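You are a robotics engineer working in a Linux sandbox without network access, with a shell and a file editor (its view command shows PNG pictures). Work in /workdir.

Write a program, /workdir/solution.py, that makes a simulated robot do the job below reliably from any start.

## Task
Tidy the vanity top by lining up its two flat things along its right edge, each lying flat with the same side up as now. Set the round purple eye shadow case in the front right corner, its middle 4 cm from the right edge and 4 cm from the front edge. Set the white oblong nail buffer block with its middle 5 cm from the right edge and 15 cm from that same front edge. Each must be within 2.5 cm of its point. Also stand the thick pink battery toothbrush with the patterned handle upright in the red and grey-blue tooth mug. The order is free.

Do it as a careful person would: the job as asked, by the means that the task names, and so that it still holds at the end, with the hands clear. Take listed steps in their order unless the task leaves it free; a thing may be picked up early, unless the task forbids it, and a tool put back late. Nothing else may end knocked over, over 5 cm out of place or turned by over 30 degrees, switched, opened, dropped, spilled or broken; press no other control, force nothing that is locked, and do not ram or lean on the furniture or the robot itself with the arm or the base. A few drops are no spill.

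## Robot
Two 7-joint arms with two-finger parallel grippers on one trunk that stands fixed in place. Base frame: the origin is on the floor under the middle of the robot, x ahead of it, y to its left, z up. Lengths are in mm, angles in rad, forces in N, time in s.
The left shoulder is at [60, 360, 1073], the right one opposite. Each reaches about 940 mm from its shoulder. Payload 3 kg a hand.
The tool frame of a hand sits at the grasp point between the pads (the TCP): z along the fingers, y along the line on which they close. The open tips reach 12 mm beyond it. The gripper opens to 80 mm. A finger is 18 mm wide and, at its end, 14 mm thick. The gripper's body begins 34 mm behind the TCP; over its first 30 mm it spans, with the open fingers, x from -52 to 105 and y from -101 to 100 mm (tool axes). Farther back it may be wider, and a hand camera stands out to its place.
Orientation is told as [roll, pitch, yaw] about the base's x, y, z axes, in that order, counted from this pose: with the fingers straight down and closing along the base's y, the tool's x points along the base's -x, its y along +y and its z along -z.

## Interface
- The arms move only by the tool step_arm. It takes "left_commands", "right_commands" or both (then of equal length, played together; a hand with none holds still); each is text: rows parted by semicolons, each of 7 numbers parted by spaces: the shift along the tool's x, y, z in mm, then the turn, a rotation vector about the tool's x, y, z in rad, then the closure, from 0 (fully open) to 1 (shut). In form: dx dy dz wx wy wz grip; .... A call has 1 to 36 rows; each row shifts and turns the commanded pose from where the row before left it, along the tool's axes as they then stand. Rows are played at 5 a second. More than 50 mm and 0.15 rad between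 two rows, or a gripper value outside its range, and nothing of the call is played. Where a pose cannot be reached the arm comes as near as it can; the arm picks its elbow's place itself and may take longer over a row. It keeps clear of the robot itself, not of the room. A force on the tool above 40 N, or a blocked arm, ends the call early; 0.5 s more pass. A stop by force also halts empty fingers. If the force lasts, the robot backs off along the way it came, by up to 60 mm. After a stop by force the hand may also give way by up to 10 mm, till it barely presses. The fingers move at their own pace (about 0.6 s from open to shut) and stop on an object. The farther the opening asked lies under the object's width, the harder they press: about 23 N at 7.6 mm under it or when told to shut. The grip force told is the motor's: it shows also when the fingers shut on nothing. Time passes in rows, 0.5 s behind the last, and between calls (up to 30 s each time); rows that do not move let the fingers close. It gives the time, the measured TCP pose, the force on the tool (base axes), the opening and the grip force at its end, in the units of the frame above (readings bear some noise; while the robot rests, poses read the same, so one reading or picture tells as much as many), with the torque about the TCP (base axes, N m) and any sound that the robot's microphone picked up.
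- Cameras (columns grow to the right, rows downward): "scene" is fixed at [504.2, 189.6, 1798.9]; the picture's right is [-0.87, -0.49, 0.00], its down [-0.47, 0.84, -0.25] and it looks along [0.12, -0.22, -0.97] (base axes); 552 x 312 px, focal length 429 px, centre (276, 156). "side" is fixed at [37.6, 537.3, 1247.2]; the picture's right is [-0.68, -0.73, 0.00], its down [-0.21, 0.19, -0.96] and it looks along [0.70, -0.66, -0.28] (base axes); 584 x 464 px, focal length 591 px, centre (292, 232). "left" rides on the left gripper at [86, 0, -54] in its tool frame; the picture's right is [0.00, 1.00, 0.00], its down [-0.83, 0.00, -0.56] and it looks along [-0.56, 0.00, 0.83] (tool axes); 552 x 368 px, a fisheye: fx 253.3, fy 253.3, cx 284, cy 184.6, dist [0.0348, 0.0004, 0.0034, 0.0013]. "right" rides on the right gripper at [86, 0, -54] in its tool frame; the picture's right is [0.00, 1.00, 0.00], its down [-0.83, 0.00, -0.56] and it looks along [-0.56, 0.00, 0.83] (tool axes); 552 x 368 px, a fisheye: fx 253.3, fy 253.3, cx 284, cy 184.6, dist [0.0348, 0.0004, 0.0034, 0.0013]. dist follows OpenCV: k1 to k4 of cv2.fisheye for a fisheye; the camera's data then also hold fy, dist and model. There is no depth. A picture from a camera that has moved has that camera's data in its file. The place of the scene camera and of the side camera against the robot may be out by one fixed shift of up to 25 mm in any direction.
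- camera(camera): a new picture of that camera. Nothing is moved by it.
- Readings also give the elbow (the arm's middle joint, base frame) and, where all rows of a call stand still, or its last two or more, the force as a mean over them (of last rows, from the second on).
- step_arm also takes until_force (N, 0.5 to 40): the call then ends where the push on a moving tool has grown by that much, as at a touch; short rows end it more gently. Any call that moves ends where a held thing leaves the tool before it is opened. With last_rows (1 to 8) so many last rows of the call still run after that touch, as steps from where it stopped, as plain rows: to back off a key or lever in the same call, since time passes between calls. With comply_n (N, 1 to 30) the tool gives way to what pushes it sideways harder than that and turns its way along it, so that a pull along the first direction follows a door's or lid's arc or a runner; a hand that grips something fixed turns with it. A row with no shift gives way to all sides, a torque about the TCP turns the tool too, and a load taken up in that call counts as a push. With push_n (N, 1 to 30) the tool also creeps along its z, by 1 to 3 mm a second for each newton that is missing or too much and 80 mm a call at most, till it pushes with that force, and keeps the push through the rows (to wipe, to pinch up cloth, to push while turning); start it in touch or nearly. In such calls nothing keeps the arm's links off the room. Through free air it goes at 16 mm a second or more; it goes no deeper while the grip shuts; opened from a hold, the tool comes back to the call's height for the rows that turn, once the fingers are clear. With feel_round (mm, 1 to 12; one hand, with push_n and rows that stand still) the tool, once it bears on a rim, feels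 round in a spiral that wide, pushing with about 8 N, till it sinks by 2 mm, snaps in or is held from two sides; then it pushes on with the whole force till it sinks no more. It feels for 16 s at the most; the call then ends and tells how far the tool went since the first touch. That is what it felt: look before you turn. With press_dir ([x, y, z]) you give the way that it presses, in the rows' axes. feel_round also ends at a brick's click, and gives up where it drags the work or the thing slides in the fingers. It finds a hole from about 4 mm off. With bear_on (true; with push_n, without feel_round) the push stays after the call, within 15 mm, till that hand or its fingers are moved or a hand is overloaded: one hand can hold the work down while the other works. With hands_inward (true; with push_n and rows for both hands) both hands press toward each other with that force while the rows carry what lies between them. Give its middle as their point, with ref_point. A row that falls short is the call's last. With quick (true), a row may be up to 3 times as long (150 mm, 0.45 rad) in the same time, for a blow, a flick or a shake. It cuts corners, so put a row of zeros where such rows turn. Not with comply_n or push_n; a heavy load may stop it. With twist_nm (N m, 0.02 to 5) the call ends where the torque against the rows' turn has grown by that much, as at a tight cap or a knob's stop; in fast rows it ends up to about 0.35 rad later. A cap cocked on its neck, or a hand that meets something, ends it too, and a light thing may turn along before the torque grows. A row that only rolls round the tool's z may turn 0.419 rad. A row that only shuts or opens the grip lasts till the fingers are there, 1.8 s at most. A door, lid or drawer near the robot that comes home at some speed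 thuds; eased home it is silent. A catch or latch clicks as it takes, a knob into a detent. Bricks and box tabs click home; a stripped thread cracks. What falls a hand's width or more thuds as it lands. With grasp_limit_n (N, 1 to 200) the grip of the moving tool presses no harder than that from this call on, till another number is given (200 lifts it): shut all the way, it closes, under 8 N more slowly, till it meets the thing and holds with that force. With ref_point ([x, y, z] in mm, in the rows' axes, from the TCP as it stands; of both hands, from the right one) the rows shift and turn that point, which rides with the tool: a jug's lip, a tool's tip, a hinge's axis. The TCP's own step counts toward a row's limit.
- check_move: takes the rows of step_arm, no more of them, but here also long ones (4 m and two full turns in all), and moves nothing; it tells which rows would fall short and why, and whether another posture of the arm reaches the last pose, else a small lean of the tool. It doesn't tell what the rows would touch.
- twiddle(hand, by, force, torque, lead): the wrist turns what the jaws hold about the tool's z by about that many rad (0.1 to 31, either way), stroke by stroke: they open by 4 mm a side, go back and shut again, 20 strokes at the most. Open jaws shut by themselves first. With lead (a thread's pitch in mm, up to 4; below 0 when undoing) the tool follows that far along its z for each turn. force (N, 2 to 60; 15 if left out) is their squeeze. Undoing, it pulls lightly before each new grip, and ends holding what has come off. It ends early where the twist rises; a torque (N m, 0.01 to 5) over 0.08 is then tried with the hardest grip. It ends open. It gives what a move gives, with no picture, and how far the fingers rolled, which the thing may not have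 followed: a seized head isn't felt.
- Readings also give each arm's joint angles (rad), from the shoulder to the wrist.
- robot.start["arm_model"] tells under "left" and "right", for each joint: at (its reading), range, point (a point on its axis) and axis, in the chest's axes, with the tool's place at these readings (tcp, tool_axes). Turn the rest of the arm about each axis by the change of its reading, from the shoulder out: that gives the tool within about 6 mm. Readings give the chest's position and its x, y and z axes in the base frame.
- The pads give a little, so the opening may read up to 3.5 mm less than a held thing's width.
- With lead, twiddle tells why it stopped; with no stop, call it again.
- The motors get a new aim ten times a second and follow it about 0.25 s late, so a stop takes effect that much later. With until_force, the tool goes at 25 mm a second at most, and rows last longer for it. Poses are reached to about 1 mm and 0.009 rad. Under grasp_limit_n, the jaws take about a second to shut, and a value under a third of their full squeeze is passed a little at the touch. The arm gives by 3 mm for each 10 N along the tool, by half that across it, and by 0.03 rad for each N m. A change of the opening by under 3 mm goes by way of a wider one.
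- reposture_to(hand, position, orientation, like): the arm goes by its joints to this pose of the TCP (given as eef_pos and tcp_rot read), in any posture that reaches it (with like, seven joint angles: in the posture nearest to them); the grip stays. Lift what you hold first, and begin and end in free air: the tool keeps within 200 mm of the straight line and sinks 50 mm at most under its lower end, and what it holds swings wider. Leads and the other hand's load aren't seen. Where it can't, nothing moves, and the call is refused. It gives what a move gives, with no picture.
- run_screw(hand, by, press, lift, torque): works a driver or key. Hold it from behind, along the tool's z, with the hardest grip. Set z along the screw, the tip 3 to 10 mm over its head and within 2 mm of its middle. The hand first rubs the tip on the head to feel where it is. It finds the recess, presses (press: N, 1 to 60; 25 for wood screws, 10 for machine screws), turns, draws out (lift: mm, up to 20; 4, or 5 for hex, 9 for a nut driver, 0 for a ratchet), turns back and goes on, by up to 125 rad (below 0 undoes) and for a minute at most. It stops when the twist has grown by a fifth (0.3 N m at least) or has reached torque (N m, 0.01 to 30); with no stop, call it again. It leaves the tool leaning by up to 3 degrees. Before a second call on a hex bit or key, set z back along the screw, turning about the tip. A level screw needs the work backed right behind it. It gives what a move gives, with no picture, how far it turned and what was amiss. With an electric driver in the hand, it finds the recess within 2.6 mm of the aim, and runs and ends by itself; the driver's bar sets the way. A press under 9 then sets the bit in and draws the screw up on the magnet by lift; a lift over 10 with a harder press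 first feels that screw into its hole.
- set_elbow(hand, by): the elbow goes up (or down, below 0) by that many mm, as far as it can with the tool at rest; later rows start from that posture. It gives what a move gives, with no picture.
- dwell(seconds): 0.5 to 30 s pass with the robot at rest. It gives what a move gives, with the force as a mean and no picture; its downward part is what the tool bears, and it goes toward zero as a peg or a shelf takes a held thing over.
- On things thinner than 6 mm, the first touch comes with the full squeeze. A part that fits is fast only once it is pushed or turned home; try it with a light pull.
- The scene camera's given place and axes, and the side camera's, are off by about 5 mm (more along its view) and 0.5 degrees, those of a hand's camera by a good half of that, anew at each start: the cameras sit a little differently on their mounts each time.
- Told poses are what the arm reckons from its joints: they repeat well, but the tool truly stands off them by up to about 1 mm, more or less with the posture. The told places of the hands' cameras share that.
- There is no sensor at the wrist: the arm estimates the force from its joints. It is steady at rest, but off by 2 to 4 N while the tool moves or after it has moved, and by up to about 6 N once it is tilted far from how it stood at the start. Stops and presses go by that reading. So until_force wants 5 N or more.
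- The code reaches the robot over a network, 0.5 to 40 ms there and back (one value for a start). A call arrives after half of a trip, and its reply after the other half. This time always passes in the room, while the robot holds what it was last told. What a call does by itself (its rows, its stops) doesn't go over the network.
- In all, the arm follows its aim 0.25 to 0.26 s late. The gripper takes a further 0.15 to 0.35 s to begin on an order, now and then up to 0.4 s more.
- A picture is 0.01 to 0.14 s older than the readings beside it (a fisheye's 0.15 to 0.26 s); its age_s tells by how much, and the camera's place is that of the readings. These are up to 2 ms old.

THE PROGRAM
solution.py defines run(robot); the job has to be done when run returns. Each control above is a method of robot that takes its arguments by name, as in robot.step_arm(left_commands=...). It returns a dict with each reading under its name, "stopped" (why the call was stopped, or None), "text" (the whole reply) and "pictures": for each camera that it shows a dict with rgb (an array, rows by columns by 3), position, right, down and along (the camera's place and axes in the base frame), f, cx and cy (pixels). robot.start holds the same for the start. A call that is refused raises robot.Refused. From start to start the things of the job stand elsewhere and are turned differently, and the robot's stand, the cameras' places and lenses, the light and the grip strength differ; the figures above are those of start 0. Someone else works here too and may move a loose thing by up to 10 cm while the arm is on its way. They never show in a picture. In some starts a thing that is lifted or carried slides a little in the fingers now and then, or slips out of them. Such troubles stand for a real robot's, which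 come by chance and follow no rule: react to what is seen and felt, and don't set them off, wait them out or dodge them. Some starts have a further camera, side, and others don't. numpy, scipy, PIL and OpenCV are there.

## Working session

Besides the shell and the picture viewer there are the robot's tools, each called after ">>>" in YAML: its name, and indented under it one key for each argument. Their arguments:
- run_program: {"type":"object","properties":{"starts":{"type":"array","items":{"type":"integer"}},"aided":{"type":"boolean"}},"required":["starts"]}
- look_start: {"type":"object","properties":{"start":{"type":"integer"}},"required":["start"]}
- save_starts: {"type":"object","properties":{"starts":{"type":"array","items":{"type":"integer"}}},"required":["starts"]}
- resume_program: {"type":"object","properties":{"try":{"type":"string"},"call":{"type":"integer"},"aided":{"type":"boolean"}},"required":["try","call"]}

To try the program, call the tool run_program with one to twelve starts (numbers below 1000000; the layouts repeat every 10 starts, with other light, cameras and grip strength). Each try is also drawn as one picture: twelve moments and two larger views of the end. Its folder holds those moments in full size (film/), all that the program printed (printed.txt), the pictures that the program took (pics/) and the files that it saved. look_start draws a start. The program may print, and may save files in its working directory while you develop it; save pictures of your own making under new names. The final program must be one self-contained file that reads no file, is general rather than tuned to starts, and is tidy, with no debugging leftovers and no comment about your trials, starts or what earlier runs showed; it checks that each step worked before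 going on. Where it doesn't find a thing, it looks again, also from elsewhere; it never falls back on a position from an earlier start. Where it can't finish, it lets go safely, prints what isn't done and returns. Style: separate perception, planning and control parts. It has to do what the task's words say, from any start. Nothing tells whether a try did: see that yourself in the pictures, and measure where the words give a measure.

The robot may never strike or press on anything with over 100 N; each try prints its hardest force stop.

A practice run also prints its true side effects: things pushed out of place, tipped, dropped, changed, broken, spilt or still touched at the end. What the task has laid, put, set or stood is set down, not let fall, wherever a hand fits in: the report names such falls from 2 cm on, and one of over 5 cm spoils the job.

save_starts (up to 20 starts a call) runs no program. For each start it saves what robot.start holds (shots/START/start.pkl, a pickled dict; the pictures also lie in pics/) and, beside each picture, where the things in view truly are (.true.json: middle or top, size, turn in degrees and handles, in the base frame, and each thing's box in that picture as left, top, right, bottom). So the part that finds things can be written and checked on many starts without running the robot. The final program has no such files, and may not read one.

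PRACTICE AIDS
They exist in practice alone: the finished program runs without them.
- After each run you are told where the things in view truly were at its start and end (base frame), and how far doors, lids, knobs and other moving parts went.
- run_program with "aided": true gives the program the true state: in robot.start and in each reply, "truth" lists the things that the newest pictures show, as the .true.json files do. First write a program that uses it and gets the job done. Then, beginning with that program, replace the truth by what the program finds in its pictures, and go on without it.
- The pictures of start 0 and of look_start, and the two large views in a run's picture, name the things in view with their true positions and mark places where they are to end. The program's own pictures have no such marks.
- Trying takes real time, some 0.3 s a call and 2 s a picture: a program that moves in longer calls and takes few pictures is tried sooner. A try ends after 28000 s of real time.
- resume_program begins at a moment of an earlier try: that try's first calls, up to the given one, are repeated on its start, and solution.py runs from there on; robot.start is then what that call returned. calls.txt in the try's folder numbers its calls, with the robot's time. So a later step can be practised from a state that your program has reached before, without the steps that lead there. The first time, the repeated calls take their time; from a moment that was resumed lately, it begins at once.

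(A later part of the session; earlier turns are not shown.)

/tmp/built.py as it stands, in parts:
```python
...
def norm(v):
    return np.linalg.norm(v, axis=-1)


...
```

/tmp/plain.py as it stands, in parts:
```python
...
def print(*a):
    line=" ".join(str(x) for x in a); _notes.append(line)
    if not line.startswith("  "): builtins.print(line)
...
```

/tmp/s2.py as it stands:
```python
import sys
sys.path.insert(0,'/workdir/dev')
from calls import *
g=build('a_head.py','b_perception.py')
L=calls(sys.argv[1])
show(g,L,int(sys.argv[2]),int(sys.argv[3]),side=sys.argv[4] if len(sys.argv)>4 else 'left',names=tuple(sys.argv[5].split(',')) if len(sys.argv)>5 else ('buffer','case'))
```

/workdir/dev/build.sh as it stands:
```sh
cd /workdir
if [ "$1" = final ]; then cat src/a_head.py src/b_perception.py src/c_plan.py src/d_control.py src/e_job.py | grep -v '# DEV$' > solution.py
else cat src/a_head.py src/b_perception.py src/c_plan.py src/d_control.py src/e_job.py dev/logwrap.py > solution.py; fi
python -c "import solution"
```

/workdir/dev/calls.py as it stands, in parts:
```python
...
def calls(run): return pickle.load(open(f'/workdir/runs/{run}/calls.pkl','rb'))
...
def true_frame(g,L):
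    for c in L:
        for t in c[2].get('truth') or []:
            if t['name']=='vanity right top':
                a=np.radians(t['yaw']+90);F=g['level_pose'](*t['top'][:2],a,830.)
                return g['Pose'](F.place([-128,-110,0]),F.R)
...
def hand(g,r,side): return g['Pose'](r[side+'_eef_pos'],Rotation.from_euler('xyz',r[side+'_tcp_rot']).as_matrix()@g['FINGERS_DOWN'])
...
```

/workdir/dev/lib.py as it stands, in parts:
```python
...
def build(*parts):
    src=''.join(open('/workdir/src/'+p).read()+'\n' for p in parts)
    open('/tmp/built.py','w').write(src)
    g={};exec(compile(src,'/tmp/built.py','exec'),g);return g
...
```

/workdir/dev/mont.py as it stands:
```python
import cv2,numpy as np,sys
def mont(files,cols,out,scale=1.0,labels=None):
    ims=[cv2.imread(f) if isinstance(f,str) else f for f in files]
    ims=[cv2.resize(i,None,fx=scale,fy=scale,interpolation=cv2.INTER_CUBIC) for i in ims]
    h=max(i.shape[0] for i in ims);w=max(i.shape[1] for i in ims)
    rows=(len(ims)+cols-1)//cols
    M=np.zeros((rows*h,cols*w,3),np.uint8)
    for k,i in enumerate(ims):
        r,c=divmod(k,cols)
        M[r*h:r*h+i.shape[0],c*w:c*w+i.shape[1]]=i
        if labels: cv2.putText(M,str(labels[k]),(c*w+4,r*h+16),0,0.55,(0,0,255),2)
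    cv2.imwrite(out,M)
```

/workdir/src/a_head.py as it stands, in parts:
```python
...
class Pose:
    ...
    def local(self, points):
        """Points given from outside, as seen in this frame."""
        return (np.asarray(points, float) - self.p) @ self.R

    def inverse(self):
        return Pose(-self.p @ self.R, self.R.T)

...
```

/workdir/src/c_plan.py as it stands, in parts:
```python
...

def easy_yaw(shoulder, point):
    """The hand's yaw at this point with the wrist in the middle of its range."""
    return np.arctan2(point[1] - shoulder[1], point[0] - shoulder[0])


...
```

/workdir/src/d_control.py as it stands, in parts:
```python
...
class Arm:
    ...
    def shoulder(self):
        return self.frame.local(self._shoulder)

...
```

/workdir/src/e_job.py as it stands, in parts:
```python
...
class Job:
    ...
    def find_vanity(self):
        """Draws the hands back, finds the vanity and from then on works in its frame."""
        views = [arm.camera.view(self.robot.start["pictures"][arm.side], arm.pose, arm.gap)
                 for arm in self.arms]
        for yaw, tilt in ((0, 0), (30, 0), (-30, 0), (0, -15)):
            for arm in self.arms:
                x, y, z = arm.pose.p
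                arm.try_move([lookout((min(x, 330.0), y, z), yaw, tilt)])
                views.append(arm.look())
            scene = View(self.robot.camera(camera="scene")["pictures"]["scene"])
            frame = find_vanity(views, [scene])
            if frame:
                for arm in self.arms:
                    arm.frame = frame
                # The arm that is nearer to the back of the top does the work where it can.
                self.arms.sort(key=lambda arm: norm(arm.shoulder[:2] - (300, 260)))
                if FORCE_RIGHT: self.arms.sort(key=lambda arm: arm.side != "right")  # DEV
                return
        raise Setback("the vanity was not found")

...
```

>>> run_program:
  starts: [30,33,35,37,38]
  aided: true

```text
start 30: the program ran to its end; ended at 280 s after 189 calls; force stops 0; side effects: none; picture: runs/021_start30/film.png
truly, at the start (base frame, mm): nail buffer middle [577.0, 76.0, 838.0], turned -90.0 degrees; vanity right top top [650.0, 0.0, 830.0], turned -90.0 degrees; eye shadow case middle [638.0, 37.0, 835.0], turned -12.0 degrees; battery toothbrush middle [856.0, 157.0, 919.0], turned -90.0 degrees; tooth mug middle [839.0, 78.0, 893.0], turned -90.0 degrees; lotion bottle pump middle [717.0, -326.0, 993.0], slid to -0.0 (shut 0.0, open 13.0); lotion bottle pump middle [816.0, -318.0, 1033.0], slid to -0.0 (shut 0.0, open 13.0); mouth rinse bottle flip lid middle [804.0, -41.0, 1000.0], turned to -0.0 degrees (shut 0.0, open 150.0); toothbrush middle [760.0, -42.0, 938.0], turned -141.0 degrees; toothbrush middle [752.0, -25.0, 938.0], turned -165.0 degrees; toothbrush middle [773.0, -53.0, 938.0], turned -122.0 degrees; deodorant can cap middle [674.0, -448.0, 961.0], turned -80.0 degrees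; toothbrush middle [751.0, -8.0, 938.0], turned 175.0 degrees; toothbrush middle [756.0, 9.0, 938.0], turned 153.0 degrees; deodorant can cap middle [668.0, -362.0, 856.0], turned -90.0 degrees; washbasin tap lever middle [827.0, 398.0, 937.0], turned to -0.0 degrees (shut 0.0, open 28.0)
truly, at the end (base frame, mm): nail buffer middle [672.0, -59.0, 838.0], turned 0.0 degrees; vanity right top top [650.0, 0.0, 830.0], turned -90.0 degrees; eye shadow case middle [561.0, -69.0, 835.0], turned 40.0 degrees; battery toothbrush middle [836.0, 76.0, 923.0], turned -113.0 degrees; tooth mug middle [839.0, 78.0, 893.0], turned -90.0 degrees; washbasin tap lever middle [827.0, 398.0, 937.0], turned to -0.0 degrees (shut 0.0, open 28.0); hand lotion bottle pump middle [845.0, 651.0, 1029.0], slid to -0.0 (shut 0.0, open 13.0); deodorant can cap middle [674.0, -448.0, 961.0], turned -80.0 degrees; lotion bottle pump middle [717.0, -326.0, 993.0], slid to -0.0 (shut 0.0, open 13.0)
truly, parts that move: lotion bottle pump slides from 0 (shut) to 13 (open) mm: -0 at the start, -0 to -0 on the way, -0 at the end; mouth rinse bottle flip lid turns from 0 (shut) to 150 (open) degrees: -0 at the start, -0 to -0 on the way, -0 at the end; washbasin tap lever turns from 0 (shut) to 28 (open) degrees: -0 at the start, -0 to -0 on the way, -0 at the end; eye shadow case lid turns from 0 (shut) to 125 (open) degrees: -0 at the start, -0 to -0 on the way, -0 at the end; hand lotion bottle pump slides from 0 (shut) to 13 (open) mm: -0 at the start, -0 to -0 on the way, -0 at the end
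Looking again: forced 1
Looking again: forced 5
left []

start 33: the program ran to its end; ended at 230 s after 153 calls; force stops 0; side effects: none; picture: runs/021_start33/film.png
truly, at the start (base frame, mm): nail buffer middle [519.0, -43.0, 838.0], turned -90.0 degrees; vanity right top top [600.0, -50.0, 830.0], turned -90.0 degrees; eye shadow case middle [640.0, 10.0, 835.0], turned -90.0 degrees; battery toothbrush middle [806.0, 107.0, 919.0], turned -90.0 degrees; tooth mug middle [789.0, 28.0, 893.0], turned -90.0 degrees; lotion bottle pump middle [667.0, -376.0, 993.0], slid to -0.0 (shut 0.0, open 13.0); lotion bottle pump middle [766.0, -368.0, 1033.0], slid to -0.0 (shut 0.0, open 13.0); mouth rinse bottle flip lid middle [754.0, -91.0, 1000.0], turned to -0.0 degrees (shut 0.0, open 150.0); washbasin tap lever middle [777.0, 348.0, 937.0], turned to -0.0 degrees (shut 0.0, open 28.0); toothbrush middle [710.0, -91.0, 938.0], turned -141.0 degrees; toothbrush middle [723.0, -103.0, 938.0], turned -122.0 degrees; toothbrush middle [702.0, -74.0, 938.0], turned -165.0 degrees; deodorant can cap middle [624.0, -498.0, 961.0], turned -80.0 degrees; toothbrush middle [706.0, -41.0, 938.0], turned 153.0 degrees; toothbrush middle [701.0, -57.0, 938.0], turned 175.0 degrees; toothbrush middle [772.0, -22.0, 938.0], turned 60.0 degrees
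truly, at the end (base frame, mm): nail buffer middle [627.0, -112.0, 838.0], turned 1.0 degrees; vanity right top top [600.0, -50.0, 830.0], turned -90.0 degrees; eye shadow case middle [513.0, -118.0, 835.0], turned -90.0 degrees; battery toothbrush middle [789.0, 27.0, 923.0], turned -110.0 degrees; tooth mug middle [789.0, 28.0, 893.0], turned -90.0 degrees; washbasin tap lever middle [777.0, 348.0, 937.0], turned to -0.0 degrees (shut 0.0, open 28.0); lotion bottle pump middle [667.0, -376.0, 993.0], slid to -0.0 (shut 0.0, open 13.0); deodorant can cap middle [624.0, -498.0, 961.0], turned -80.0 degrees; hand lotion bottle pump middle [795.0, 602.0, 1029.0], slid to -0.0 (shut 0.0, open 13.0)
truly, parts that move: lotion bottle pump slides from 0 (shut) to 13 (open) mm: -0 at the start, -0 to -0 on the way, -0 at the end; mouth rinse bottle flip lid turns from 0 (shut) to 150 (open) degrees: -0 at the start, -0 to -0 on the way, -0 at the end; washbasin tap lever turns from 0 (shut) to 28 (open) degrees: -0 at the start, -0 to -0 on the way, -0 at the end; eye shadow case lid turns from 0 (shut) to 125 (open) degrees: -0 at the start, -0 to -0 on the way, -0 at the end; hand lotion bottle pump slides from 0 (shut) to 13 (open) mm: -0 at the start, -0 to -0 on the way, -0 at the end
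Looking again: forced 3
left []

start 35: the program ran to its end; ended at 360 s after 236 calls; force stops 0; side effects: none; picture: runs/021_start35/film.png
truly, at the start (base frame, mm): nail buffer middle [402.0, 59.0, 838.0], turned -90.0 degrees; vanity right top top [500.0, -50.0, 830.0], turned -90.0 degrees; eye shadow case middle [506.0, 41.0, 835.0], turned 95.0 degrees; battery toothbrush middle [706.0, 107.0, 919.0], turned -90.0 degrees; tooth mug middle [689.0, 28.0, 893.0], turned -90.0 degrees; mouth rinse bottle flip lid middle [654.0, -91.0, 1000.0], turned to -0.0 degrees (shut 0.0, open 150.0); lotion bottle pump middle [567.0, -376.0, 993.0], slid to -0.0 (shut 0.0, open 13.0); lotion bottle pump middle [666.0, -368.0, 1033.0], slid to -0.0 (shut 0.0, open 13.0); toothbrush middle [610.0, -91.0, 938.0], turned -141.0 degrees; toothbrush middle [623.0, -103.0, 938.0], turned -122.0 degrees; toothbrush middle [602.0, -74.0, 938.0], turned -165.0 degrees; toothbrush middle [601.0, -58.0, 938.0], turned 175.0 degrees; toothbrush middle [606.0, -41.0, 938.0], turned 153.0 degrees; toothbrush middle [688.0, -88.0, 938.0], turned -33.0 degrees; washbasin tap lever middle [677.0, 348.0, 937.0], turned to -0.0 degrees (shut 0.0, open 28.0); mouth rinse bottle middle [654.0, -91.0, 917.0], turned -90.0 degrees
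truly, at the end (base frame, mm): nail buffer middle [524.0, -109.0, 838.0], turned 0.0 degrees; vanity right top top [500.0, -50.0, 830.0], turned -90.0 degrees; eye shadow case middle [412.0, -117.0, 835.0], turned 96.0 degrees; battery toothbrush middle [688.0, 25.0, 923.0], turned -110.0 degrees; tooth mug middle [689.0, 28.0, 893.0], turned -90.0 degrees; lotion bottle pump middle [567.0, -376.0, 993.0], slid to -0.0 (shut 0.0, open 13.0); deodorant can cap middle [524.0, -498.0, 961.0], turned -80.0 degrees; lotion bottle pump middle [666.0, -368.0, 1033.0], slid to -0.0 (shut 0.0, open 13.0); sun spray bottle cap middle [518.0, -588.0, 946.0], turned -90.0 degrees; washbasin tap lever middle [677.0, 348.0, 937.0], turned to -0.0 degrees (shut 0.0, open 28.0); deodorant can cap middle [518.0, -412.0, 856.0], turned -90.0 degrees; hairspray can cap middle [622.0, -500.0, 951.0], turned -90.0 degrees; hand lotion bottle pump middle [695.0, 601.0, 1029.0], slid to -0.0 (shut 0.0, open 13.0); deodorant can middle [524.0, -498.0, 863.0], turned -80.0 degrees; lotion bottle middle [574.0, -378.0, 866.0], turned -105.0 degrees
truly, parts that move: mouth rinse bottle flip lid turns from 0 (shut) to 150 (open) degrees: -0 at the start, -0 to -0 on the way, -0 at the end; lotion bottle pump slides from 0 (shut) to 13 (open) mm: -0 at the start, -0 to -0 on the way, -0 at the end; washbasin tap lever turns from 0 (shut) to 28 (open) degrees: -0 at the start, -0 to -0 on the way, -0 at the end; eye shadow case lid turns from 0 (shut) to 125 (open) degrees: -0 at the start, -0 to -0 on the way, 0 at the end; hand lotion bottle pump slides from 0 (shut) to 13 (open) mm: -0 at the start, -0 to -0 on the way, -0 at the end
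Looking again: forced 3
Looking again: the brush did not reach the mug's floor
Looking again: forced 8
left []

start 37: the program ran to its end; ended at 227 s after 156 calls; force stops 0; side effects: none; picture: runs/021_start37/film.png
truly, at the start (base frame, mm): nail buffer middle [378.0, 488.0, 838.0], turned -45.0 degrees; vanity right top top [460.0, 530.0, 830.0], turned -45.0 degrees; eye shadow case middle [439.0, 650.0, 835.0], turned 130.0 degrees; battery toothbrush middle [494.0, 787.0, 919.0], turned -45.0 degrees; tooth mug middle [538.0, 719.0, 893.0], turned -45.0 degrees; toothbrush middle [536.0, 596.0, 938.0], turned -140.0 degrees; toothbrush middle [528.0, 612.0, 938.0], turned -162.0 degrees; mouth rinse bottle flip lid middle [598.0, 610.0, 1000.0], turned to -0.0 degrees (shut 0.0, open 150.0); toothbrush middle [549.0, 585.0, 938.0], turned -120.0 degrees; toothbrush middle [567.0, 579.0, 938.0], turned -96.0 degrees; toothbrush middle [584.0, 580.0, 938.0], turned -77.0 degrees; toothbrush middle [561.0, 671.0, 938.0], turned 105.0 degrees; toothpaste tube middle [544.0, 639.0, 920.0], turned 30.0 degrees; mouth rinse bottle middle [598.0, 610.0, 917.0], turned -45.0 degrees; toothbrush middle [619.0, 637.0, 938.0], turned 12.0 degrees; toothpaste tube middle [592.0, 653.0, 938.0], turned -40.0 degrees
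truly, at the end (base frame, mm): nail buffer middle [518.0, 503.0, 838.0], turned 46.0 degrees; vanity right top top [460.0, 530.0, 830.0], turned -45.0 degrees; eye shadow case middle [446.0, 419.0, 835.0], turned 130.0 degrees; battery toothbrush middle [544.0, 716.0, 923.0], turned -65.0 degrees; tooth mug middle [538.0, 719.0, 893.0], turned -45.0 degrees; washbasin tap lever middle [303.0, 937.0, 937.0], turned to -0.0 degrees (shut 0.0, open 28.0); hand lotion bottle pump middle [137.0, 1129.0, 1029.0], slid to -0.0 (shut 0.0, open 13.0)
truly, parts that move: mouth rinse bottle flip lid turns from 0 (shut) to 150 (open) degrees: -0 at the start, -0 to -0 on the way, -0 at the end; eye shadow case lid turns from 0 (shut) to 125 (open) degrees: -0 at the start, -0 to -0 on the way, -0 at the end; washbasin tap lever turns from 0 (shut) to 28 (open) degrees: -0 at the start, -0 to -0 on the way, -0 at the end; lotion bottle pump slides from 0 (shut) to 13 (open) mm: -0 at the start, -0 to -0 on the way, -0 at the end; hand lotion bottle pump slides from 0 (shut) to 13 (open) mm: -0 at the start, -0 to -0 on the way, -0 at the end
Looking again: forced 2
left []

start 38: the program ran to its end; ended at 282 s after 186 calls; force stops 0; side effects: none; picture: runs/021_start38/film.png
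truly, at the start (base frame, mm): nail buffer middle [638.0, -80.0, 838.0], turned -90.0 degrees; vanity right top top [700.0, -50.0, 830.0], turned -90.0 degrees; eye shadow case middle [740.0, 10.0, 835.0], turned -90.0 degrees; battery toothbrush middle [906.0, 107.0, 919.0], turned -90.0 degrees; tooth mug middle [889.0, 28.0, 893.0], turned -90.0 degrees; lotion bottle pump middle [767.0, -376.0, 993.0], slid to -0.0 (shut 0.0, open 13.0); deodorant can cap middle [724.0, -498.0, 961.0], turned -80.0 degrees; lotion bottle pump middle [866.0, -368.0, 1033.0], slid to -0.0 (shut 0.0, open 13.0); deodorant can cap middle [718.0, -412.0, 856.0], turned -90.0 degrees; toothbrush middle [810.0, -91.0, 938.0], turned -141.0 degrees; toothbrush middle [802.0, -74.0, 938.0], turned -165.0 degrees; toothbrush middle [823.0, -103.0, 938.0], turned -122.0 degrees; mouth rinse bottle flip lid middle [854.0, -91.0, 1000.0], turned to -0.0 degrees (shut 0.0, open 150.0); toothbrush middle [801.0, -57.0, 938.0], turned 175.0 degrees; lotion bottle middle [774.0, -378.0, 866.0], turned -105.0 degrees; sun spray bottle cap middle [718.0, -588.0, 946.0], turned -90.0 degrees
truly, at the end (base frame, mm): nail buffer middle [722.0, -109.0, 838.0], turned 1.0 degrees; vanity right top top [700.0, -50.0, 830.0], turned -90.0 degrees; eye shadow case middle [612.0, -120.0, 835.0], turned -90.0 degrees; battery toothbrush middle [890.0, 24.0, 923.0], turned -122.0 degrees; tooth mug middle [889.0, 28.0, 893.0], turned -90.0 degrees; washbasin tap lever middle [877.0, 348.0, 937.0], turned to -0.0 degrees (shut 0.0, open 28.0); hand lotion bottle pump middle [895.0, 602.0, 1029.0], slid to -0.0 (shut 0.0, open 13.0)
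truly, parts that move: lotion bottle pump slides from 0 (shut) to 13 (open) mm: -0 at the start, -0 to -0 on the way, -0 at the end; mouth rinse bottle flip lid turns from 0 (shut) to 150 (open) degrees: -0 at the start, -0 to -0 on the way, -0 at the end; eye shadow case lid turns from 0 (shut) to 125 (open) degrees: -0 at the start, -0 to -0 on the way, -0 at the end; washbasin tap lever turns from 0 (shut) to 28 (open) degrees: -0 at the start, -0 to -0 on the way, -0 at the end; hand lotion bottle pump slides from 0 (shut) to 13 (open) mm: -0 at the start, -0 to -0 on the way, -0 at the end
Looking again: forced 4
Looking again: forced 6
left []
```

```bash
cd /workdir; grep -n "down\|held\|Looking\|follow" runs/021_start35/notes.txt; python3 /tmp/s2.py 021_start35 70 240 left "brush,mug" | grep  "carry_brush\|put_back\|grip_neck" | grep -v "check_move\|check "| cut -c1-260
```

```text
9:  follow buffer [0.8 1.7] [0.64 1.  ]
17:  follow case [-1.2 -1.4] [0.74 1.  ]
25:  follow brush [0.5 0.3] [0.88 1.  ]
26:  follow brush [1.4 0.3] [0.85 1.  ]
27:  held [50.2  0.  39.4] [0.9  0.85]
28:  held [49.9 -0.2 39.3] [0.88 0.85]
29:  follow mug [ 3.  -2.5] [0.89 0.29]
30:  held [48.7 -0.4 41.5] [0.82 0.85]
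31:Looking again: forced 3
39:  follow brush [ 2.8 -0.5] [0.82 1.  ]
40:  follow brush [0.  0.5] [0.8 1. ]
41:  held [50.2  0.  39.4] [0.87 0.88]
42:  held [51.8 -0.9 38.9] [0.88 0.88]
43:  follow mug [ 2.3 -1.9] [0.89 0.27]
44:  held [50.9 -0.9 42.3] [0.81 0.88]
45:  held [50.6 -1.3 39.5] [0.84 0.88]
46:  follow mug [-0.8  0.3] [0.79 0.43]
47:  down [-0.5 -1.6 26.3] [-2.56 -0.46  2.82  2.1  -0.74 -0.57  0.64]
48:Looking again: the brush did not reach the mug's floor
56:  follow brush [1.6 0.2] [0.86 1.  ]
57:  follow brush [ 0.8 -0.3] [0.88 1.  ]
58:  held [50.2  0.  39.4] [0.88 0.88]
59:Looking again: forced 8
67:  follow brush [1.7 0. ] [0.86 1.  ]
68:  follow brush [1.6 0.2] [0.8 1. ]
69:  held [50.2  0.  39.4] [0.89 0.85]
70:  held [49.5 -0.2 39.8] [0.85 0.85]
71:  follow mug [ 3.4 -2. ] [0.89 0.29]
72:  held [49.4 -0.5 39.3] [0.81 0.85]
73:  held [46.  -0.8 39.7] [0.8  0.85]
74:  follow mug [-1.4  0.6] [0.8  0.43]
75:  down [ 0.6  0.5 -1.7] [-1.54 -0.89  1.89  2.02  2.42  0.69 -1.66]
82 camer take_next_step>grip_neck>look | brush[334 267  89] mug[317 188  63]
83 step_ take_next_step>grip_neck>move t=113 [307.  271.9 171.7] yaw-12 gap15.7 F[ 0.4 -1.2 -0.7]  | brush[334 267  89] mug[317 188  63]
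84 camer take_next_step>grip_neck>look | brush[334 267  89] mug[317 188  63]
85 step_ take_next_step>grip_neck>move t=114 [313.  270.6 166.8] yaw-12 gap15.7 F[ 1.4 -1.4 -2.7]  | brush[334 267  89] mug[317 188  63]
86 step_ take_next_step>grip_neck>feel t=116 [332.1 266.  151.9] yaw-12 gap15.7 F[ 0.6  0.8 -0.4]  | brush[334 267  89] mug[317 188  63]
87 step_ take_next_step>grip_neck>set_gap t=118 [332.1 266.  152. ] yaw-12 gap5.8 F[ 0.5  1.1 -0.1]  | brush[334 266  89] mug[317 188  63]
88 camer take_next_step>carry_brush>check>check_load>look | brush[334 266  89] mug[317 188  63]
89 step_ take_next_step>carry_brush>move t=120 [323.3 275.1 167.3] yaw-12 gap5.8 F[ 1.4 -0.8 -2.9]  | brush[325 275 105] mug[317 188  63]
90 step_ take_next_step>carry_brush>move t=124 [201.6 258.4 302.7] yaw-12 gap5.8 F[ 1.8 -0.1 -1.7]  | brush[203 258 240] mug[317 188  63]
91 camer take_next_step>carry_brush>check>check_load>look | brush[203 258 240] mug[317 188  63]
93 step_ take_next_step>carry_brush>move t=130 [313.8 188.4 299.3] yaw-19 gap5.8 F[-0.4 -1.4 -1.5]  | brush[316 189 236]t1 mug[317 188  63]
94 camer take_next_step>carry_brush>check>check_load>look | brush[316 189 236]t1 mug[317 188  63]
95 step_ take_next_step>put_back t=136 [322.  276.8 176.7] yaw-12 gap5.8 F[ 2.2 -0.5 -0.8]  | brush[321 277 114]t2 mug[317 188  63]
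96 step_ take_next_step>put_back>feel t=139 [332.5 266.8 152.8] yaw-12 gap5.8 F[ 1.3 -1.1 -0.1] stopped in row 11 (left hand): the force on the tool changed by as much as was asked; the commanded pose now lies on the row's line, as far along as the tool got | 
97 step_ take_next_step>put_back>set_gap t=140 [332.4 266.8 152.8] yaw-12 gap15.8 F[ 1.1 -0.3 -0.1]  | brush[332 267  90]t3 mug[317 188  63]
98 step_ take_next_step>put_back>feel t=144 [288.5 276.2 149.3] yaw-12 gap15.8 F[ 1.4 -0.6 -2.1]  | brush[332 267  90]t3 mug[317 188  63]
99 step_ take_next_step>put_back t=146 [234.2 287.  192.8] yaw-12 gap15.8 F[ 2.2  0.3 -1.4]  | brush[332 267  90]t3 mug[317 188  63]
121 camer take_next_step>grip_neck>look | brush[332 267  90]t3 mug[317 188  63]
122 step_ take_next_step>grip_neck>move t=176 [306.  270.2 173. ] yaw-8 gap16.0 F[ 1.1 -0.6 -1.3]  | brush[332 267  90]t3 mug[317 188  63]
123 camer take_next_step>grip_neck>look | brush[332 267  90]t3 mug[317 188  63]
124 step_ take_next_step>grip_neck>move t=177 [312.4 269.2 167.6] yaw-8 gap16.0 F[ 1.1  0.8 -0.9]  | brush[332 267  90]t3 mug[317 188  63]
125 step_ take_next_step>grip_neck>feel t=179 [331.9 266.5 153.9] yaw-8 gap16.0 F[ 0.3  0.1 -0.2]  | brush[332 267  90]t3 mug[317 188  63]
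126 step_ take_next_step>grip_neck>set_gap t=181 [331.9 266.5 154.1] yaw-8 gap5.8 F[ 1.8 -0.8  0.2]  | brush[332 267  90]t3 mug[317 188  63]
127 camer take_next_step>carry_brush>check>check_load>look | brush[332 267  90]t3 mug[317 188  63]
128 step_ take_next_step>carry_brush>move t=183 [322.5 274.2 167.7] yaw-8 gap5.8 F[ 2.5 -0.9 -2.2]  | brush[324 274 101]t1 mug[317 188  63]
129 step_ take_next_step>carry_brush>move t=187 [202.1 256.4 303.9] yaw-12 gap5.8 F[ 1.8  0.5 -1.8]  | brush[203 256 237] mug[317 188  63]
130 camer take_next_step>carry_brush>check>check_load>look | brush[203 256 237] mug[317 188  63]
132 step_ take_next_step>carry_brush>move t=193 [314.7 187.6 302.1] yaw-22 gap5.8 F[ 1.1 -0.7 -1.9]  | brush[317 188 236]t1 mug[317 188  63]
133 camer take_next_step>carry_brush>check>check_load>look | brush[317 188 236]t1 mug[317 188  63]
135 step_ take_next_step>carry_brush>feel t=202 [305.6 203.6 206.8] yaw-35 gap5.8 F[-0.5 -1.3 -1.1]  | brush[310 197 141]t6 mug[317 188  63]
136 camer take_next_step>carry_brush>check>check_load>look | brush[310 197 141]t6 mug[317 188  63]
137 step_ take_next_step>carry_brush>feel t=204 [303.7 206.2 185.8] yaw-36 gap5.8 F[-0.7 -0.9 -1.2]  | brush[308 200 120]t6 mug[317 188  63]
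138 step_ take_next_step>put_back t=212 [322.8 273.8 178.5] yaw-8 gap5.8 F[ 1.2 -0.4 -1.7]  | brush[324 276 112]t2 mug[317 188  63]
139 step_ take_next_step>put_back>feel t=214 [332.4 266.4 156.7] yaw-8 gap5.8 F[ 1.2 -0.2  0. ] stopped in row 10 (left hand): the force on the tool changed by as much as was asked; the commanded pose now lies on the row's line, as far along as the tool got | 
140 step_ take_next_step>put_back>set_gap t=216 [332.4 266.3 156.7] yaw-8 gap15.8 F[ 1.5  0.6 -0.7]  | brush[335 269  90]t2 mug[317 188  63]
141 step_ take_next_step>put_back>feel t=219 [288.5 272.  152. ] yaw-8 gap15.8 F[ 1.8  0.  -1.5]  | brush[335 269  90]t2 mug[317 188  63]
142 step_ take_next_step>put_back t=221 [231.6 279.3 192.9] yaw-8 gap15.8 F[ 1.8 -0.9 -1. ]  | brush[335 269  90]t2 mug[317 188  63]
164 camer take_next_step>grip_neck>look | brush[335 269  90]t2 mug[317 188  63]
165 step_ take_next_step>grip_neck>move t=252 [308.6 275.5 170.9] yaw-12 gap15.7 F[ 0.6  0.  -2.3]  | brush[335 269  90]t2 mug[317 188  63]
166 camer take_next_step>grip_neck>look | brush[335 269  90]t2 mug[317 188  63]
167 step_ take_next_step>grip_neck>move t=253 [315.6 274.6 165.8] yaw-12 gap15.7 F[ 1.3 -0.5 -0.7]  | brush[335 269  90]t2 mug[317 188  63]
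168 step_ take_next_step>grip_neck>feel t=255 [333.9 268.9 153. ] yaw-12 gap15.7 F[ 1.7  0.1 -1.3]  | brush[335 269  90]t2 mug[317 188  63]
169 step_ take_next_step>grip_neck>set_gap t=256 [333.9 269.  153.1] yaw-12 gap5.8 F[ 2.2 -0.6 -1.9]  | brush[335 269  90]t2 mug[317 188  63]
170 camer take_next_step>carry_brush>check>check_load>look | brush[335 269  90]t2 mug[317 188  63]
171 step_ take_next_step>put_back t=258 [333.9 269.  153.1] yaw-12 gap5.8 F[ 2.3 -0.8 -1.8]  | brush[335 269  90]t2 mug[317 188  63]
172 step_ take_next_step>put_back>feel t=261 [334.4 269.4 153.1] yaw-12 gap5.8 F[ 1.7  0.6 -0.6] stopped in row 13 (left hand): the force on the tool changed by as much as was asked; the commanded pose now lies on the row's line, as far along as the tool got |
173 step_ take_next_step>put_back>set_gap t=263 [334.4 269.3 153. ] yaw-12 gap15.8 F[ 1.1  0.8 -1. ]  | brush[336 268  90]t2 mug[317 188  63]
174 step_ take_next_step>put_back>feel t=266 [291.5 278.6 148.7] yaw-12 gap15.8 F[ 1.3  0.1 -1.1]  | brush[336 268  90]t2 mug[317 188  63]
175 step_ take_next_step>put_back t=268 [235.5 289.7 189.4] yaw-12 gap15.8 F[ 2.1 -1.4 -2.1]  | brush[336 268  90]t2 mug[317 188  63]
197 camer take_next_step>grip_neck>look | brush[336 268  90]t2 mug[317 188  63]
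198 step_ take_next_step>grip_neck>move t=299 [307.8 273.  170.4] yaw-12 gap15.8 F[ 1.3 -0.5 -3.1]  | brush[336 268  90]t2 mug[317 188  63]
199 camer take_next_step>grip_neck>look | brush[336 268  90]t2 mug[317 188  63]
200 step_ take_next_step>grip_neck>move t=300 [314.7 271.5 165.6] yaw-12 gap15.8 F[ 1.6 -0.7 -0.8]  | brush[336 268  90]t2 mug[317 188  63]
201 step_ take_next_step>grip_neck>feel t=302 [332.9 267.6 151.5] yaw-12 gap15.8 F[ 0.4 -3.  -1.6]  | brush[336 268  90]t2 mug[317 188  63]
202 step_ take_next_step>grip_neck>set_gap t=304 [332.9 267.6 151.6] yaw-12 gap5.8 F[ 0.9 -2.4 -1.9]  | brush[335 268  90]t2 mug[317 188  63]
203 camer take_next_step>carry_brush>check>check_load>look | brush[335 268  90]t2 mug[317 188  63]
204 step_ take_next_step>carry_brush>move t=306 [325.6 275.6 167. ] yaw-12 gap5.8 F[ 2.7 -0.8 -1.1]  | brush[328 276 105]t2 mug[317 188  63]
205 step_ take_next_step>carry_brush>move t=310 [202.5 256.6 303.8] yaw-12 gap5.8 F[ 1.3  0.9 -1.6]  | brush[205 256 242]t2 mug[317 188  63]
206 camer take_next_step>carry_brush>check>check_load>look | brush[205 256 242]t2 mug[317 188  63]
208 step_ take_next_step>carry_brush>move t=316 [316.  187.8 300.6] yaw-19 gap5.8 F[ 0.7  0.5 -2.1]  | brush[317 188 239]t3 mug[317 188  63]
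209 camer take_next_step>carry_brush>check>check_load>look | brush[317 188 239]t3 mug[317 188  63]
211 step_ take_next_step>carry_brush>feel t=325 [311.1 206.3 203.2] yaw-29 gap5.8 F[ 1.1  0.6 -1.2]  | brush[316 197 142]t6 mug[317 188  63]
212 camer take_next_step>carry_brush>check>check_load>look | brush[316 197 142]t6 mug[317 188  63]
213 step_ take_next_step>carry_brush>feel t=328 [310.2 210.3 154.8] yaw-32 gap5.8 F[ 0.5 -0.2  1.2] stopped in row 15 (left hand): the force on the tool changed by as much as was asked; the commanded pose now lies on the row's line, as far along as the tool go
214 step_ take_next_step>carry_brush>set_gap t=330 [310.1 210.3 154.8] yaw-32 gap27.8 F[-1.1 -0.4 -0.1]  | brush[316 191  94]t4 mug[317 188  63]
215 step_ take_next_step>put_back>feel t=333 [272.3 234.1 150.5] yaw-32 gap27.8 F[-0.1 -1.2 -0.6]  | brush[316 185  93] mug[317 188  63]
216 step_ take_next_step>put_back t=335 [222.1 270.3 183.9] yaw-32 gap27.8 F[ 0.2  1.5 -2.2]  | brush[316 185  93] mug[317 188  63]
```

```bash
cd /workdir; cat > /tmp/j.py <<'E'
import sys
sys.path.insert(0,'/workdir/dev')
from calls import *
g=build('a_head.py','b_perception.py')
L=calls(sys.argv[1]);F=true_frame(g,L)
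side=sys.argv[4] if len(sys.argv)>4 else 'left'
np.set_printoptions(precision=2)
for i,c in enumerate(L):
    if int(sys.argv[2])<=i<=int(sys.argv[3]) and c[0] in('step_arm','reposture_to') and 'set_gap' not in c[3]:
        h=F.inverse()@hand(g,c[2],side)
        w=[x for x in c[3].split('>') if x not in('_play','try_move','try_travel')]
        print(i,'>'.join(w[-2:]),h.p.round(),round(np.degrees(g['hand_yaw'](h))),np.round(c[2][side+'_joint angles'],2),F.local(c[2][side+'_elbow']).round())
E
python3 /tmp/j.py 021_start35 74 216;python3 - <<'E'
import sys
sys.path.insert(0,'/workdir/dev')
from calls import *
L=calls('021_start35');print(L[137][2]['text'][-900:]);print(L[137][2]['stopped'])
E
```

```text
74 survey>looks [130. 169. 230.] 10 [ 0.36 -0.05  0.37  2.24 -0.5   0.74  1.25] [-265.  470.  562.]
77 survey>looks [170. 330. 210.] -30 [ 0.43 -0.19 -0.06  2.5   0.11  0.45 -0.24] [-291.  515.  569.]
81 stand_brush_in_mug>travel [253. 283. 211.] -12 [-0.3   0.12  0.62  2.17 -2.08  0.14  2.09] [-198.  505.  549.]
83 grip_neck>move [307. 272. 172.] -12 [-0.26  0.36  0.6   2.   -2.11  0.23  2.02] [-132.  520.  515.]
85 grip_neck>move [313. 271. 167.] -12 [-0.26  0.38  0.6   1.98 -2.12  0.24  2.02] [-125.  521.  510.]
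86 grip_neck>feel [332. 266. 152.] -12 [-0.24  0.47  0.59  1.92 -2.12  0.26  1.99] [-104.  523.  494.]
89 carry_brush>move [323. 275. 167.] -12 [-0.26  0.41  0.59  1.95 -2.1   0.23  1.99] [-119.  524.  506.]
90 carry_brush>move [202. 258. 303.] -12 [-0.24 -0.22  0.58  2.38 -1.18  0.03  1.34] [-302.  476.  566.]
93 carry_brush>move [314. 188. 299.] -19 [-0.21  0.26  0.65  1.92 -1.32  0.19  1.24] [-160.  500.  531.]
95 stand_brush_in_mug>put_back [322. 277. 177.] -12 [-0.19  0.37  0.5   1.96 -1.94  0.18  1.85] [-127.  516.  512.]
96 put_back>feel [332. 267. 153.] -12 [-0.17  0.45  0.51  1.91 -2.    0.22  1.89] [-106.  515.  496.]
98 put_back>feel [288. 276. 149.] -12 [-0.22  0.34  0.55  2.05 -2.14  0.23  2.07] [-135.  515.  517.]
99 stand_brush_in_mug>put_back [234. 287. 193.] -12 [-0.35  0.1   0.66  2.22 -2.07  0.14  2.08] [-204.  505.  551.]
101 <genexpr> [-41. 286. 340.] -41 [ 0.62 -0.64  0.07  2.42  0.04  1.36 -0.04] [-416.  587.  545.]
102 unwind>unwind [-41. 285. 341.] -41 [ 0.36 -0.67  0.28  2.41  0.17  1.38 -0.17] [-445.  546.  540.]
104 survey>looks [-61. 130. 200.] 0 [ 0.22 -0.27  0.75  2.4   0.23  0.96  0.82] [-350.  471.  564.]
107 survey>looks [ 40.  40. 169.] 10 [ 0.22  0.29  0.76  1.98 -0.24  0.97  1.27] [-180.  432.  529.]
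110 survey>looks [-41. 260. 199.] -25 [ 0.22 -0.55  0.53  2.66  0.32  1.    0.08] [-423.  503.  550.]
113 survey>looks [129. 170. 228.] 10 [-0.38 -0.11  1.1   2.25 -0.37  0.7   1.16] [-282.  453.  561.]
116 survey>looks [170. 330. 210.] -30 [-0.03 -0.21  0.41  2.5   0.31  0.46 -0.39] [-302.  487.  568.]
120 stand_brush_in_mug>travel [251. 277. 212.] -8 [-1.42 -0.48  1.7   2.42 -0.52 -0.33  0.97] [-255.  354.  518.]
122 grip_neck>move [306. 270. 173.] -8 [-1.79 -0.6   2.02  2.23 -0.52 -0.37  1.02] [-194.  334.  484.]
124 grip_neck>move [312. 269. 168.] -8 [-1.83 -0.61  2.05  2.21 -0.52 -0.37  1.03] [-187.  332.  479.]
125 grip_neck>feel [332. 266. 154.] -8 [-1.92 -0.66  2.13  2.13 -0.52 -0.37  1.04] [-168.  329.  466.]
128 carry_brush>move [322. 274. 168.] -8 [-1.88 -0.61  2.09  2.18 -0.54 -0.37  1.03] [-178.  337.  478.]
129 carry_brush>move [202. 256. 304.] -12 [-0.54 -0.31  0.88  2.44 -0.79 -0.06  1.05] [-319.  442.  560.]
132 carry_brush>move [315. 188. 302.] -22 [-2.22 -0.23  2.62  2.05 -0.46 -0.09  0.55] [-194.  432.  535.]
135 carry_brush>feel [306. 204. 207.] -35 [-2.43 -0.44  2.68  2.07 -0.82 -0.56  0.78] [-136.  417.  498.]
137 carry_brush>feel [304. 206. 186.] -36 [-2.56 -0.46  2.82  2.1  -0.74 -0.57  0.64] [-124.  426.  492.]
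138 stand_brush_in_mug>put_back [323. 274. 178.] -8 [-1.82 -0.66  1.96  2.11 -0.87 -0.35  1.36] [-184.  328.  474.]
139 put_back>feel [332. 266. 157.] -8 [-1.86 -0.74  2.    2.07 -0.83 -0.38  1.37] [-172.  314.  454.]
141 put_back>feel [288. 272. 152.] -8 [-1.68 -0.77  1.85  2.24 -0.74 -0.46  1.35] [-208.  293.  454.]
142 stand_brush_in_mug>put_back [232. 279. 193.] -8 [-1.37 -0.64  1.6   2.43 -0.78 -0.4   1.3 ] [-270.  316.  494.]
144 <genexpr> [-40. 279. 340.] -42 [ 0.6  -0.63  0.1   2.41  0.06  1.36 -0.07] [-415.  580.  547.]
145 unwind>unwind [-41. 279. 341.] -42 [ 0.4  -0.65  0.25  2.4   0.16  1.37 -0.16] [-437.  551.  543.]
147 survey>looks [-59. 130. 199.] 0 [ 0.27 -0.26  0.7   2.4   0.2   0.95  0.85] [-345.  474.  565.]
150 survey>looks [ 41.  40. 169.] 10 [ 0.27  0.28  0.71  1.97 -0.22  0.97  1.26] [-183.  429.  529.]
153 survey>looks [-40. 260. 200.] -25 [ 0.26 -0.54  0.49  2.66  0.29  0.99  0.09] [-419.  509.  551.]
156 survey>looks [130. 171. 229.] 10 [-0.23 -0.08  0.96  2.25 -0.42  0.72  1.2 ] [-276.  459.  562.]
159 survey>looks [170. 331. 210.] -30 [ 0.03 -0.2   0.35  2.5   0.27  0.47 -0.36] [-301.  492.  568.]
163 stand_brush_in_mug>travel [255. 287. 211.] -12 [-1.27 -0.74  1.73  2.2   2.01  0.24 -1.27] [-300.  283.  467.]
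165 grip_neck>move [309. 276. 171.] -12 [-1.5  -0.91  1.87  2.03  2.09  0.32 -1.24] [-252.  251.  418.]
167 grip_neck>move [316. 275. 166.] -12 [-1.53 -0.93  1.88  2.    2.09  0.33 -1.24] [-245.  248.  412.]
168 grip_neck>feel [334. 269. 153.] -12 [-1.59 -0.98  1.93  1.93  2.13  0.33 -1.24] [-228.  244.  396.]
171 stand_brush_in_mug>put_back [334. 269. 153.] -12 [-1.59 -0.98  1.93  1.93  2.13  0.33 -1.24] [-228.  244.  396.]
172 put_back>feel [334. 269. 153.] -12 [-1.59 -0.98  1.92  1.93  2.13  0.34 -1.24] [-229.  243.  394.]
174 put_back>feel [292. 279. 149.] -12 [-1.46 -0.96  1.86  2.08  2.23  0.35 -1.32] [-265.  240.  404.]
175 stand_brush_in_mug>put_back [236. 290. 189.] -12 [-1.22 -0.82  1.7   2.26  2.17  0.29 -1.35] [-317.  268.  451.]
177 <genexpr> [-40. 290. 340.] -40 [-0.37 -0.97  0.73  2.38  0.58  1.58 -0.59] [-503.  387.  473.]
178 unwind>unwind [-40. 290. 340.] -40 [ 0.36 -0.68  0.27  2.42  0.17  1.38 -0.17] [-447.  547.  539.]
180 survey>looks [-61. 129. 200.] 0 [ 0.22 -0.27  0.75  2.4   0.23  0.96  0.82] [-351.  471.  564.]
183 survey>looks [ 39.  40. 169.] 10 [ 0.22  0.29  0.77  1.98 -0.25  0.97  1.28] [-180.  432.  528.]
186 survey>looks [-41. 260. 200.] -25 [ 0.22 -0.55  0.53  2.66  0.32  1.    0.07] [-423.  503.  550.]
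189 survey>looks [129. 170. 229.] 10 [-0.38 -0.11  1.1   2.25 -0.38  0.71  1.16] [-282.  453.  561.]
192 survey>looks [169. 330. 209.] -30 [-0.04 -0.21  0.42  2.5   0.3   0.46 -0.38] [-302.  487.  568.]
196 stand_brush_in_mug>travel [254. 284. 211.] -12 [-1.26 -0.8   1.7   2.21  2.02  0.29 -1.24] [-307.  272.  455.]
198 grip_neck>move [308. 273. 170.] -12 [-1.49 -0.94  1.85  2.03  2.1   0.34 -1.24] [-255.  246.  412.]
200 grip_neck>move [315. 272. 166.] -12 [-1.51 -0.96  1.87  2.01  2.11  0.35 -1.23] [-249.  244.  406.]
201 grip_neck>feel [333. 268. 152.] -12 [-1.58 -1.01  1.9   1.94  2.12  0.36 -1.21] [-232.  239.  389.]
204 carry_brush>move [326. 276. 167.] -12 [-1.54 -0.97  1.87  1.98  2.09  0.36 -1.2 ] [-241.  243.  401.]
205 carry_brush>move [202. 257. 304.] -12 [-0.89 -0.81  1.39  2.34  1.5   0.3  -0.73] [-386.  300.  473.]
208 carry_brush>move [316. 188. 301.] -19 [-1.39 -0.81  1.73  1.9   1.5   0.4  -0.78] [-274.  272.  452.]
211 carry_brush>feel [311. 206. 203.] -29 [-1.49 -0.82  1.84  1.99  2.23  0.55 -1.52] [-252.  269.  443.]
213 carry_brush>feel [310. 210. 155.] -32 [-1.54 -0.89  1.89  2.02  2.42  0.69 -1.66] [-242.  256.  422.]
215 put_back>feel [272. 234. 150.] -32 [-1.42 -0.84  1.82  2.18  2.46  0.72 -1.74] [-269.  263.  440.]
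216 stand_brush_in_mug>put_back [222. 270. 184.] -32 [-1.18 -0.71  1.59  2.38  2.38  0.71 -1.79] [-315.  297.  482.]
ef_pos: [675.7, 46.2, 1015.8]
left_tcp_rot: [-0.091, -1.041, -0.548]
left_contact_force: [-0.7, -0.9, -1.2]
left_torque: [0.16, 0.0, 0.03]
left_finger_gap: 5.8
left_grip_force: 29.6
left_joint angles: [-2.555, -0.456, 2.824, 2.098, -0.735, -0.574, 0.644]
left_elbow: [247.9, 266.0, 1321.8]
left hand out of reach, approached as far as the arm can: row 7 (row 7: joint 3, 6 at its end (1 is at the shoulder); short by 5.0 mm and 0.017 rad)
right_eef_pos: [330.6, -361.2, 1227.0]
right_tcp_rot: [0.0, 0.0, 0.0]
right_contact_force: [0.4, 0.2, -0.1]
right_torque: [0.02, -0.07, 0.11]
right_finger_gap: 80.0
right_grip_force: 0.0
right_joint angles: [0.176, -0.909, -0.106, 2.424, -0.084, 1.623, 0.106]
right_elbow: [-134.9, -404.1, 1331.8]
left joints allow a turn about the tool's z of: [4.189, -1.396]
chest position: [0.1, -0.1, 1072.8]
chest axes: [[1.0, 0.0, 0.0], [0.0, 1.0, 0.0], [0.0, 0.0, 1.0]]
None
```

```bash
cd /workdir; python3 - <<'E'
p='src/e_job.py';s=open(p).read()
s=s.replace('''                # The arm that is nearer to the back of the top does the work where it can.
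                self.arms.sort(key=lambda arm: norm(arm.shoulder[:2] - (300, 260)))
''','''                self.arms.sort(key=lambda arm: strain(arm.shoulder))   # the first works where it can
''')
open(p,'w').write(s)
p='src/c_plan.py';s=open(p).read()
s=s.replace('''def easy_yaw(shoulder, point):''','''def strain(shoulder):
    """How far the back of the top is from an easy reach, neither cramped nor stretched."""
    return abs(norm(shoulder[:2] - (300.0, 260.0)) - 780.0)


def easy_yaw(shoulder, point):''')
open(p,'w').write(s)
E
bash dev/build.sh
```

```text
(no output)
```

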